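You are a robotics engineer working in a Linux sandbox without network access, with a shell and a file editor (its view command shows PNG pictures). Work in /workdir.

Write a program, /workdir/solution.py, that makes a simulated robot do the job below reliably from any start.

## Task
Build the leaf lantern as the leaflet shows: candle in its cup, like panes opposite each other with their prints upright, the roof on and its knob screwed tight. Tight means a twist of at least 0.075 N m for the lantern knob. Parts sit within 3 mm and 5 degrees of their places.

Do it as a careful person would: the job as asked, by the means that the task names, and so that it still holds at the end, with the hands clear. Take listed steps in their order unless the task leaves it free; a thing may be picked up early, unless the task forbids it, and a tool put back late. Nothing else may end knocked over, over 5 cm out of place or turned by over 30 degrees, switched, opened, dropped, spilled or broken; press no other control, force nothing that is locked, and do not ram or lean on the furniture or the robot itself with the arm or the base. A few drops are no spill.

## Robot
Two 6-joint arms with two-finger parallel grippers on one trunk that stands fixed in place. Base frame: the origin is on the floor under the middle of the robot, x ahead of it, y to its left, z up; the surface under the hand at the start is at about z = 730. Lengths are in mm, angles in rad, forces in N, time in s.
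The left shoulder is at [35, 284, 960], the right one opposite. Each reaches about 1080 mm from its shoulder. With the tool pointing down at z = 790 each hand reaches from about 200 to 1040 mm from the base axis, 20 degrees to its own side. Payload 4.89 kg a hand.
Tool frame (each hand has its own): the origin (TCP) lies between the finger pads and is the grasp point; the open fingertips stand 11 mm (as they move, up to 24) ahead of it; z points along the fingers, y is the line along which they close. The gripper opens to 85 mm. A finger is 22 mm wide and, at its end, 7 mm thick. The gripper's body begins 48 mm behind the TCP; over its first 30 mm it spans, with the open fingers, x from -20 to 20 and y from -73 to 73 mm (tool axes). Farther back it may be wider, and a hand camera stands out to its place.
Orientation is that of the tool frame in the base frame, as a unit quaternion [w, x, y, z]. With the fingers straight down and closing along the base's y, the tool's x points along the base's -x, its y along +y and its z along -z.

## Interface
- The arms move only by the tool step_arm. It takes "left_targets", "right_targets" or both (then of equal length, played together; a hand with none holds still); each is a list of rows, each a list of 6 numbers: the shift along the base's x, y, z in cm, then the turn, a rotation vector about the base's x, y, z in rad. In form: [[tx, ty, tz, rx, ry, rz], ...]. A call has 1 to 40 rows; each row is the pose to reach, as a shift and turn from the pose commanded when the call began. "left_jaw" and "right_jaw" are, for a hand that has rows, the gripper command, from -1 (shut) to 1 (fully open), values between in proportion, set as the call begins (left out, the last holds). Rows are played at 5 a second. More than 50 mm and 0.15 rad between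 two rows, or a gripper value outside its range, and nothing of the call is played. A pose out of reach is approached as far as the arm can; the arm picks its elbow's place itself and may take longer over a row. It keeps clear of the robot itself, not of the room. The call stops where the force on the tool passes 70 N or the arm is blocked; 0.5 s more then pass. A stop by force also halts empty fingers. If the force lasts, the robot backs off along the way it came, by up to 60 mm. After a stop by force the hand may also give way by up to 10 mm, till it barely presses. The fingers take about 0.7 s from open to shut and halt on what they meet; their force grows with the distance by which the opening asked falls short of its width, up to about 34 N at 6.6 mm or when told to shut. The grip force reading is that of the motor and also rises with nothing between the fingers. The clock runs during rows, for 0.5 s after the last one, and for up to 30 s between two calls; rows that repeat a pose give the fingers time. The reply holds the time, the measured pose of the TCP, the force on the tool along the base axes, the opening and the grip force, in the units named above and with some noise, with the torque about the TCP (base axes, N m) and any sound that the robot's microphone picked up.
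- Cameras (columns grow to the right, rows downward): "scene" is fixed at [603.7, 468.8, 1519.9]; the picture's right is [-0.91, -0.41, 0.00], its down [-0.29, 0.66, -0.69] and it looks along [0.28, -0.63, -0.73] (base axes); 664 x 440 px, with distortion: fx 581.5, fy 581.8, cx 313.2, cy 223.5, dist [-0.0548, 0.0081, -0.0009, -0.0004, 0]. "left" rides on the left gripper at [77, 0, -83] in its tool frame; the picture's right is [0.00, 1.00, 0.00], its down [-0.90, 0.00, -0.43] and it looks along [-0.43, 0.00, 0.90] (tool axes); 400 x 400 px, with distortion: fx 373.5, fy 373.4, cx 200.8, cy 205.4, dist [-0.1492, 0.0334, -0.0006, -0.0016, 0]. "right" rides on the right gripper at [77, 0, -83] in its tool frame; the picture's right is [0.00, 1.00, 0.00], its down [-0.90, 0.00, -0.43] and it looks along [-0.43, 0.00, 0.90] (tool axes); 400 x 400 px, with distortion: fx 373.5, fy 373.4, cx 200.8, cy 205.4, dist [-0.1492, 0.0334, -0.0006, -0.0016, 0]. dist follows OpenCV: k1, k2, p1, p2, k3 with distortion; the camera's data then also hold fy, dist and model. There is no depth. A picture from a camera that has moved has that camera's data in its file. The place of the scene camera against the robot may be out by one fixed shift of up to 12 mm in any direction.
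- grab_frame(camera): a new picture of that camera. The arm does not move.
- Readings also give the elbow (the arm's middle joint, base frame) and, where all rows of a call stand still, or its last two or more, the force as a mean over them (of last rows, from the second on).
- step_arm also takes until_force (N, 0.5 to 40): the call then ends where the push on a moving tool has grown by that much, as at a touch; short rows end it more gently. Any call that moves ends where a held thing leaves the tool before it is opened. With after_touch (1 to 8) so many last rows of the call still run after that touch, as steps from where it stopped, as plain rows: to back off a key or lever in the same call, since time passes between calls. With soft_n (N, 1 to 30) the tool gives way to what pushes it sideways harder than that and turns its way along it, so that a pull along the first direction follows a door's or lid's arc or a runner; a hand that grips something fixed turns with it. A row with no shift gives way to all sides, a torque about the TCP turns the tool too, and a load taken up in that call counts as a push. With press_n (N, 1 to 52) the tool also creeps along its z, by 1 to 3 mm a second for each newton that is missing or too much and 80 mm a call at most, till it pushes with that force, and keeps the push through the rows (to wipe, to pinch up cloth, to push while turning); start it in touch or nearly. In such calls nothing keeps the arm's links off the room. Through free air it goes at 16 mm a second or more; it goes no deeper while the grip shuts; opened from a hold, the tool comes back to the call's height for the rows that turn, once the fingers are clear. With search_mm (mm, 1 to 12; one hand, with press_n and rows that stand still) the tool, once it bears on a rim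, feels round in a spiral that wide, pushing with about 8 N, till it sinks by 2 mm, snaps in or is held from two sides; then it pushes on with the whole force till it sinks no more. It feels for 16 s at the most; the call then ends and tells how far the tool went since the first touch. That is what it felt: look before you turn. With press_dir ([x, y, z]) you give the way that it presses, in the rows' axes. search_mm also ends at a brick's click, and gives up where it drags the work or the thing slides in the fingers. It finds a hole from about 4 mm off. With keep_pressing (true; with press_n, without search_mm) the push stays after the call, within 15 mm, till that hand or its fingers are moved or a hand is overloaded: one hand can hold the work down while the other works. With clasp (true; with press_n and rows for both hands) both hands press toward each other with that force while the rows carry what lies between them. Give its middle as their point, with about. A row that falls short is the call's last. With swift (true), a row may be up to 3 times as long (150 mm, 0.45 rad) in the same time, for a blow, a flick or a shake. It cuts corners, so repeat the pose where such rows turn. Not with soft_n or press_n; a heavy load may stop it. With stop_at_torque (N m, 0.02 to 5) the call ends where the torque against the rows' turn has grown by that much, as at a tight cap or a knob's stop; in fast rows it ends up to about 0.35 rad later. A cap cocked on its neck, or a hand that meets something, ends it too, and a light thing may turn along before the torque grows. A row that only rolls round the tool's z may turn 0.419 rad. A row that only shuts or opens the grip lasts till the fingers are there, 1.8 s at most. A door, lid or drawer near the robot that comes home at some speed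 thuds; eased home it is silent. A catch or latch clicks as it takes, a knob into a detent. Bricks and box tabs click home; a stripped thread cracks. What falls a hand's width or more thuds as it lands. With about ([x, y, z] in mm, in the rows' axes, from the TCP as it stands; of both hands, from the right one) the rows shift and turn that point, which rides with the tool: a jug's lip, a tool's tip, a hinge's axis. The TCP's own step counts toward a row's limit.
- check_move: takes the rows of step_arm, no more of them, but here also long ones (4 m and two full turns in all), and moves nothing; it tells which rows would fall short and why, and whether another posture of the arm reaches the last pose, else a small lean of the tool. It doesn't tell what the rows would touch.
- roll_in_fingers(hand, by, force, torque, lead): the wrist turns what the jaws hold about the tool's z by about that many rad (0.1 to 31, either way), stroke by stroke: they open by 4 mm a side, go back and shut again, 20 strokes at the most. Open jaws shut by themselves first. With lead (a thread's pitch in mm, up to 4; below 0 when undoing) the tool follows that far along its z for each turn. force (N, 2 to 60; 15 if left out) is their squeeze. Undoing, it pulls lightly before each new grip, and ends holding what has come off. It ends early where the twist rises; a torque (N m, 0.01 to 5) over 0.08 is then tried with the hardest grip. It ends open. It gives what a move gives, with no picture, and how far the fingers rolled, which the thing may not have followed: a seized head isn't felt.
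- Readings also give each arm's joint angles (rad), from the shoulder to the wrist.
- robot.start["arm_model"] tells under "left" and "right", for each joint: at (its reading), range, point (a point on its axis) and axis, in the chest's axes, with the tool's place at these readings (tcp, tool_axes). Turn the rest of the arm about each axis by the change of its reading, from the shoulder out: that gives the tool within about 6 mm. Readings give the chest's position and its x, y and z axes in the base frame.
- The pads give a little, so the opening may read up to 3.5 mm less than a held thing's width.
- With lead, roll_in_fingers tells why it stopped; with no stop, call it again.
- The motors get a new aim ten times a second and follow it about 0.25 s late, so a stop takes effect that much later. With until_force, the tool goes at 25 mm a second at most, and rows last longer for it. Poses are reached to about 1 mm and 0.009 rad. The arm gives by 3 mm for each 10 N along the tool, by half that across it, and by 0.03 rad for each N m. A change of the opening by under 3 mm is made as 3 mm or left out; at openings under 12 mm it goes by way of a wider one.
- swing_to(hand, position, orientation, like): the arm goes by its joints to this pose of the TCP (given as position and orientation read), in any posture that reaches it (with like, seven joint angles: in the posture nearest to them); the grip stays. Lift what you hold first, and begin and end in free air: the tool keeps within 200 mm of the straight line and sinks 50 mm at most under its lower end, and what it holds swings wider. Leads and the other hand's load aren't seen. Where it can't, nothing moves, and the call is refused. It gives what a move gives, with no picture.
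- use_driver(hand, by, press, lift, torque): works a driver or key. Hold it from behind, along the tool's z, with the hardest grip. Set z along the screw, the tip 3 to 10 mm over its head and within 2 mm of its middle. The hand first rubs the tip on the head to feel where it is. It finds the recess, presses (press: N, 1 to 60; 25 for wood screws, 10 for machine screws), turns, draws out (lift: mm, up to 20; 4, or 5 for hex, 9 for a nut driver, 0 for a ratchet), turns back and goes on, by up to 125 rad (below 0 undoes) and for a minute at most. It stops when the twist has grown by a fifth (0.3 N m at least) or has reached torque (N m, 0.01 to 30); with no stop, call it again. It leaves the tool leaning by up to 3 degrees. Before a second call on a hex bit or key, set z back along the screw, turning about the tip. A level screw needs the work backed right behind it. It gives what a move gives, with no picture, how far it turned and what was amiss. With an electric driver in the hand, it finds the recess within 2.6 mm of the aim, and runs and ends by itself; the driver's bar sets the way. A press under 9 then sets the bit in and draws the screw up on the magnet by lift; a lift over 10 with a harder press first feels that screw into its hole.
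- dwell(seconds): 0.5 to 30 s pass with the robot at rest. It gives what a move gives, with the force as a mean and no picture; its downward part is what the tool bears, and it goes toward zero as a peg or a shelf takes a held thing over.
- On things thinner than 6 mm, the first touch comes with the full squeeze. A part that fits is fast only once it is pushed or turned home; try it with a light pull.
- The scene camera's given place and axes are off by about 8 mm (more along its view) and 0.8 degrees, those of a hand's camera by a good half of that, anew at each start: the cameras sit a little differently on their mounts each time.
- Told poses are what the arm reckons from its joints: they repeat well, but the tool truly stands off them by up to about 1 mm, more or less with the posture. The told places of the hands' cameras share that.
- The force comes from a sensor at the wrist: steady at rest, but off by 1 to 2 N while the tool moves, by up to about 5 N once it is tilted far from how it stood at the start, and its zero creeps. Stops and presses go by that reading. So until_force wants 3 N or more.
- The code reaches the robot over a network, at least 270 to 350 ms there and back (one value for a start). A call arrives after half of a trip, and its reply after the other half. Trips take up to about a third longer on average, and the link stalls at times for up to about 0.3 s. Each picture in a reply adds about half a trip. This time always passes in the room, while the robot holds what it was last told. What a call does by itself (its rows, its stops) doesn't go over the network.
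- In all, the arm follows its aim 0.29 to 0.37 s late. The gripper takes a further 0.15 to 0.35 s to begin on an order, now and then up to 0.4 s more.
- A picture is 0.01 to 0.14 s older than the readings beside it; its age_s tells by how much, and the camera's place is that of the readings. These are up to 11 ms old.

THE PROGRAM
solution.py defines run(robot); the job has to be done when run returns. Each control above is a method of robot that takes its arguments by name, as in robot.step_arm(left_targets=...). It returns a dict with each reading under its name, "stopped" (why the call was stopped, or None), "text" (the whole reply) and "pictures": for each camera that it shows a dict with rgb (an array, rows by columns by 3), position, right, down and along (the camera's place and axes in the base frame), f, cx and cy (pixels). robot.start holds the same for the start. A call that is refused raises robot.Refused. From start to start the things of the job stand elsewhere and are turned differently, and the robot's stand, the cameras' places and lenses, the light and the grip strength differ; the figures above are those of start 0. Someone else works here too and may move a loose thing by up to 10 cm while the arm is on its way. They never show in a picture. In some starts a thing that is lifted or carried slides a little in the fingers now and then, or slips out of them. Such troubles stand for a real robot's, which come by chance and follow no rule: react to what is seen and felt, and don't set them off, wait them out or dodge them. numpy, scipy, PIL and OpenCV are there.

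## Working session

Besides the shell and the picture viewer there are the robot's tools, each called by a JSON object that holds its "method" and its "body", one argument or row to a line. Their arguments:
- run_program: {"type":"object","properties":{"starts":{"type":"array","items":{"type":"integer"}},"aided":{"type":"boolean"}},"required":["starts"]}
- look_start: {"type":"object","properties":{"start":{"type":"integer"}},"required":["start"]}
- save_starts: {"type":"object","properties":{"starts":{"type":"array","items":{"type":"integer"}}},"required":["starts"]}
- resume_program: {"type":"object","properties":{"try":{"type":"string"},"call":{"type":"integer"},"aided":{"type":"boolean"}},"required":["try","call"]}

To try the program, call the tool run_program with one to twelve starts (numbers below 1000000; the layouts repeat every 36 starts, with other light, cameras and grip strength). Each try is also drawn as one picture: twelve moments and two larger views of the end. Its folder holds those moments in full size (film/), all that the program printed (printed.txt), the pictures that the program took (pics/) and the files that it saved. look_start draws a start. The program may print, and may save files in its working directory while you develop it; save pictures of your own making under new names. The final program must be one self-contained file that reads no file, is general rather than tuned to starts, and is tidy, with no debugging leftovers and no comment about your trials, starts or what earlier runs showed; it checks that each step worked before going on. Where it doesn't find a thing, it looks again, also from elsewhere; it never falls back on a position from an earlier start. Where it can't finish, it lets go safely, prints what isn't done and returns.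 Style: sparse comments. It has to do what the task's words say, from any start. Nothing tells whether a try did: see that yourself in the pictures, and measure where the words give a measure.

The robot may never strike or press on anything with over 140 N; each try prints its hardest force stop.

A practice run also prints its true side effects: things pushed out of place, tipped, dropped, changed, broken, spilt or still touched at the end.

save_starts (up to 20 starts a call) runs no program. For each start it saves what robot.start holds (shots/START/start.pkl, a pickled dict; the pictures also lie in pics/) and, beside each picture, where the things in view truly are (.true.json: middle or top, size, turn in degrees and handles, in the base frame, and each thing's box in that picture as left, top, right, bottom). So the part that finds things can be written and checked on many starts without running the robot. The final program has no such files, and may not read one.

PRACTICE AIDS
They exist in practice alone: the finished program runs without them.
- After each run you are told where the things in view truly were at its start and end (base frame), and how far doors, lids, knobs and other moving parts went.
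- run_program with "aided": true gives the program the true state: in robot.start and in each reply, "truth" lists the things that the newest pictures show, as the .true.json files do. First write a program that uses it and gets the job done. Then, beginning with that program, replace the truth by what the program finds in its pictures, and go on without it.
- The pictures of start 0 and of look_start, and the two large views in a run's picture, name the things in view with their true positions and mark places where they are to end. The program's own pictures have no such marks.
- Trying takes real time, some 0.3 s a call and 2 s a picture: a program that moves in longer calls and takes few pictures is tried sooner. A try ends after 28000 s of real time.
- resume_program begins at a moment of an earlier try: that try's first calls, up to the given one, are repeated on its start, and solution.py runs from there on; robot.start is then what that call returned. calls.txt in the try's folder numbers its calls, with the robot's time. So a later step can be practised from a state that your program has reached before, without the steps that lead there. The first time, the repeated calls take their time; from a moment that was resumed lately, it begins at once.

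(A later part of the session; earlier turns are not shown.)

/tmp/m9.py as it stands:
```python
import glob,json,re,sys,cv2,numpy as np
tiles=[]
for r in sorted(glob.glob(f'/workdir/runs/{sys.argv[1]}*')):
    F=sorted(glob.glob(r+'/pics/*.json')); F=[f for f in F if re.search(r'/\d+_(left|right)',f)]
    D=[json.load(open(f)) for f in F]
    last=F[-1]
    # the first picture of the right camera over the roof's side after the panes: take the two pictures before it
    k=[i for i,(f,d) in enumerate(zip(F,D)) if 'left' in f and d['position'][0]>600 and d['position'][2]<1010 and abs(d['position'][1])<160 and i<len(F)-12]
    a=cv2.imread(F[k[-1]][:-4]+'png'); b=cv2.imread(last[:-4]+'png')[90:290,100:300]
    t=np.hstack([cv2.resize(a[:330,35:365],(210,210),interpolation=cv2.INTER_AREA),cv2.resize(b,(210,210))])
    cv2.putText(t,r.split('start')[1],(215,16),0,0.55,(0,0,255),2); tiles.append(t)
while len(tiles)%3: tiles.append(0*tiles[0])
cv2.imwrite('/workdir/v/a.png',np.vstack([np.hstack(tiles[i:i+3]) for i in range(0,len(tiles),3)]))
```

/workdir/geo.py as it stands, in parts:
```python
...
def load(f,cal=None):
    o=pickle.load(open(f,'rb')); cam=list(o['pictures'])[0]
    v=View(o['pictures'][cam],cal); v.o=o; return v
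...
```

```bash
cd /workdir && python3 /tmp/m9.py 036; python3 - <<'EOF'
import glob,re,cv2,json,numpy as np
rows=[]
for r in sorted(glob.glob('/workdir/runs/036*')):
    F=[f for f in sorted(glob.glob(r+'/pics/*.json')) if re.search(r'/\d+_(left|right)',f)]
    P=[json.load(open(f))['position'] for f in F]
    S=[i for i in range(len(F)) if 'right' in F[i] and P[i][2]>1200 and 560<P[i][0]<660 and int(re.search(r'pics/(\d+)',F[i]).group(1))>52]
    for i in S:
        row=[]
        for f in F[i-3:i+3]:
            a=cv2.resize(cv2.imread(f[:-4]+'png'),(190,190),interpolation=cv2.INTER_AREA); cv2.putText(a,r.split('start')[1]+':'+f.split('/')[-1][:5],(4,16),0,0.5,(0,0,255),2); row.append(a)
        rows.append(np.hstack(row))
print(len(rows))
cv2.imwrite('/workdir/v/b.png',np.vstack(rows))
EOF
cat runs/036*/printed.txt | head
```

```text
7
```

View /workdir/v/a.png

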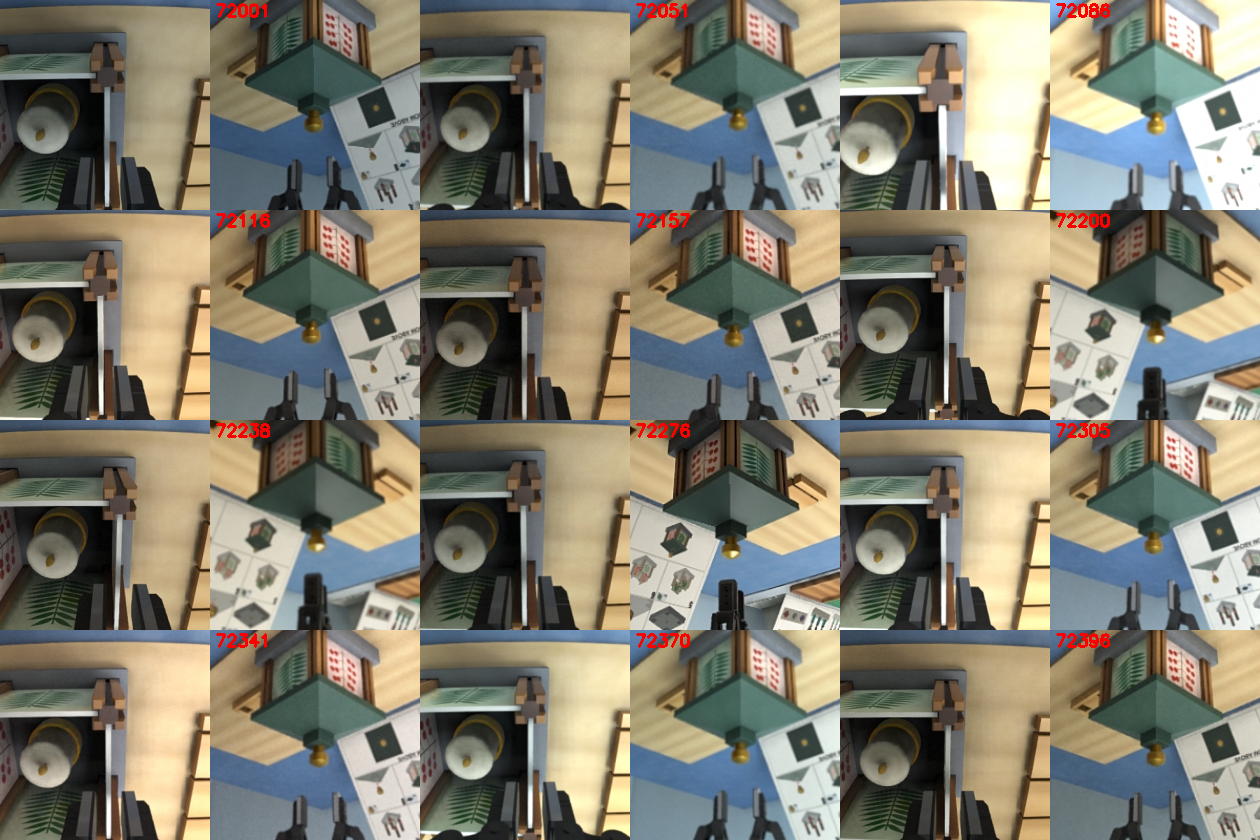

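View /workdir/v/b.png

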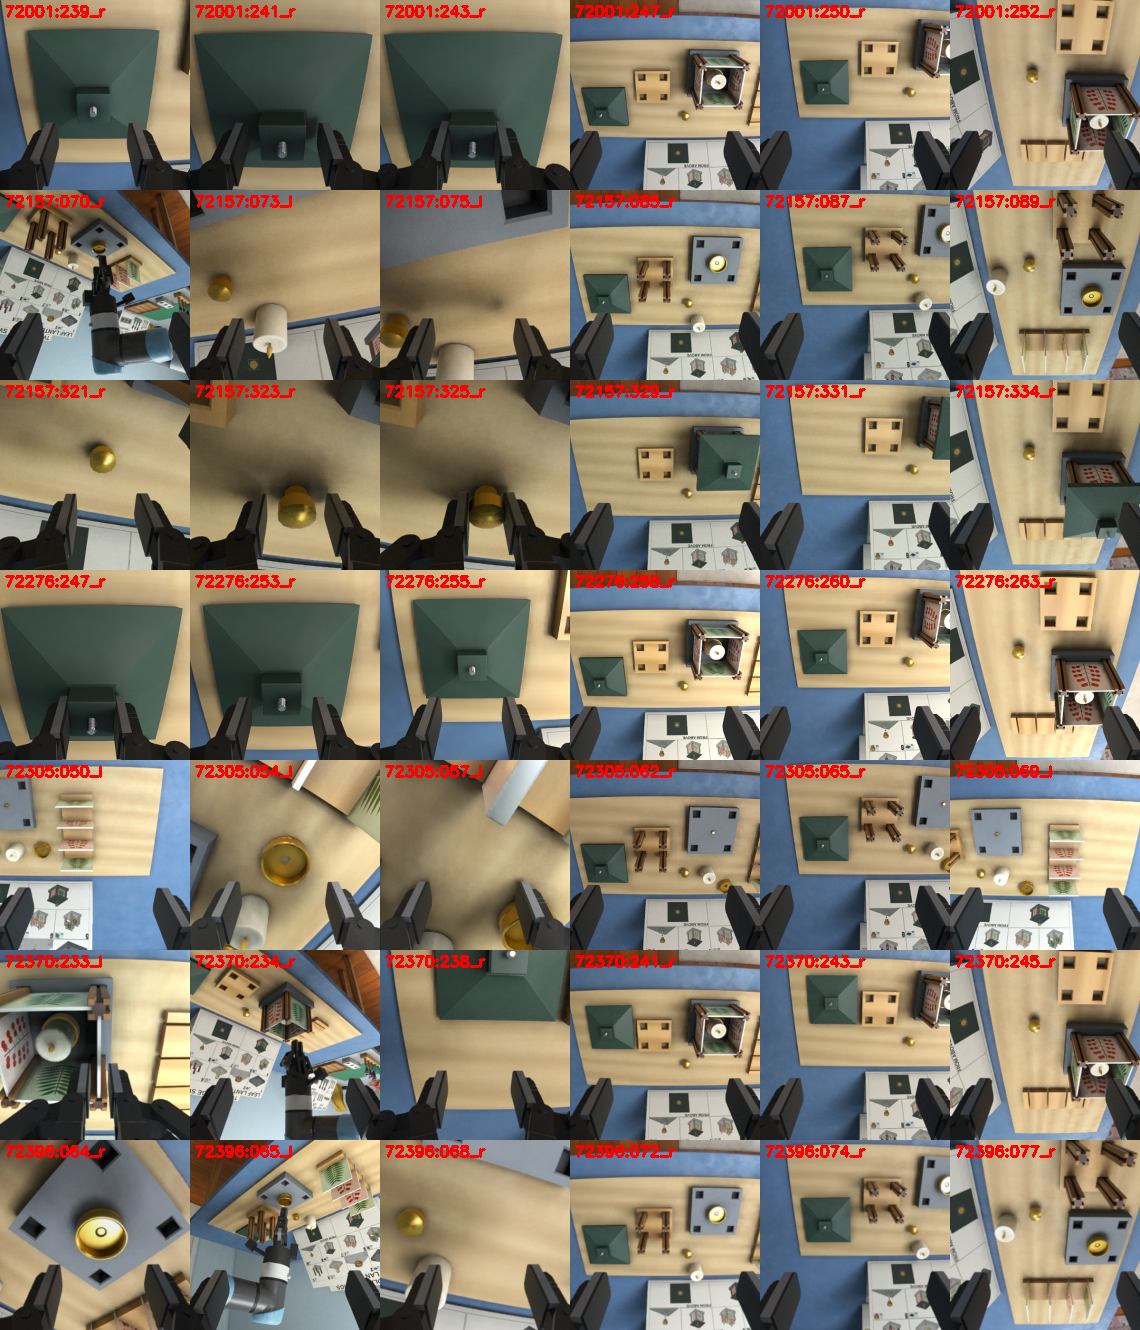

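```bash
cd /workdir && md5sum solution.py runs/035*/solution.py runs/036*/solution.py | cut -c1-32 | sort | uniq -c; python3 -m py_compile solution.py && tail -8 solution.py
```

```text
     25 d299c9d8685d5aa97e640f30116c1388

def run(robot):
    builder = Builder(robot)
    try:
        builder.build()
    except Exception as trouble:  # whatever went wrong, the hands still have to let go and come clear
        print(f"Stopped: {trouble}. Not done: {', '.join(builder.undone())}.")
    builder.withdraw()
```

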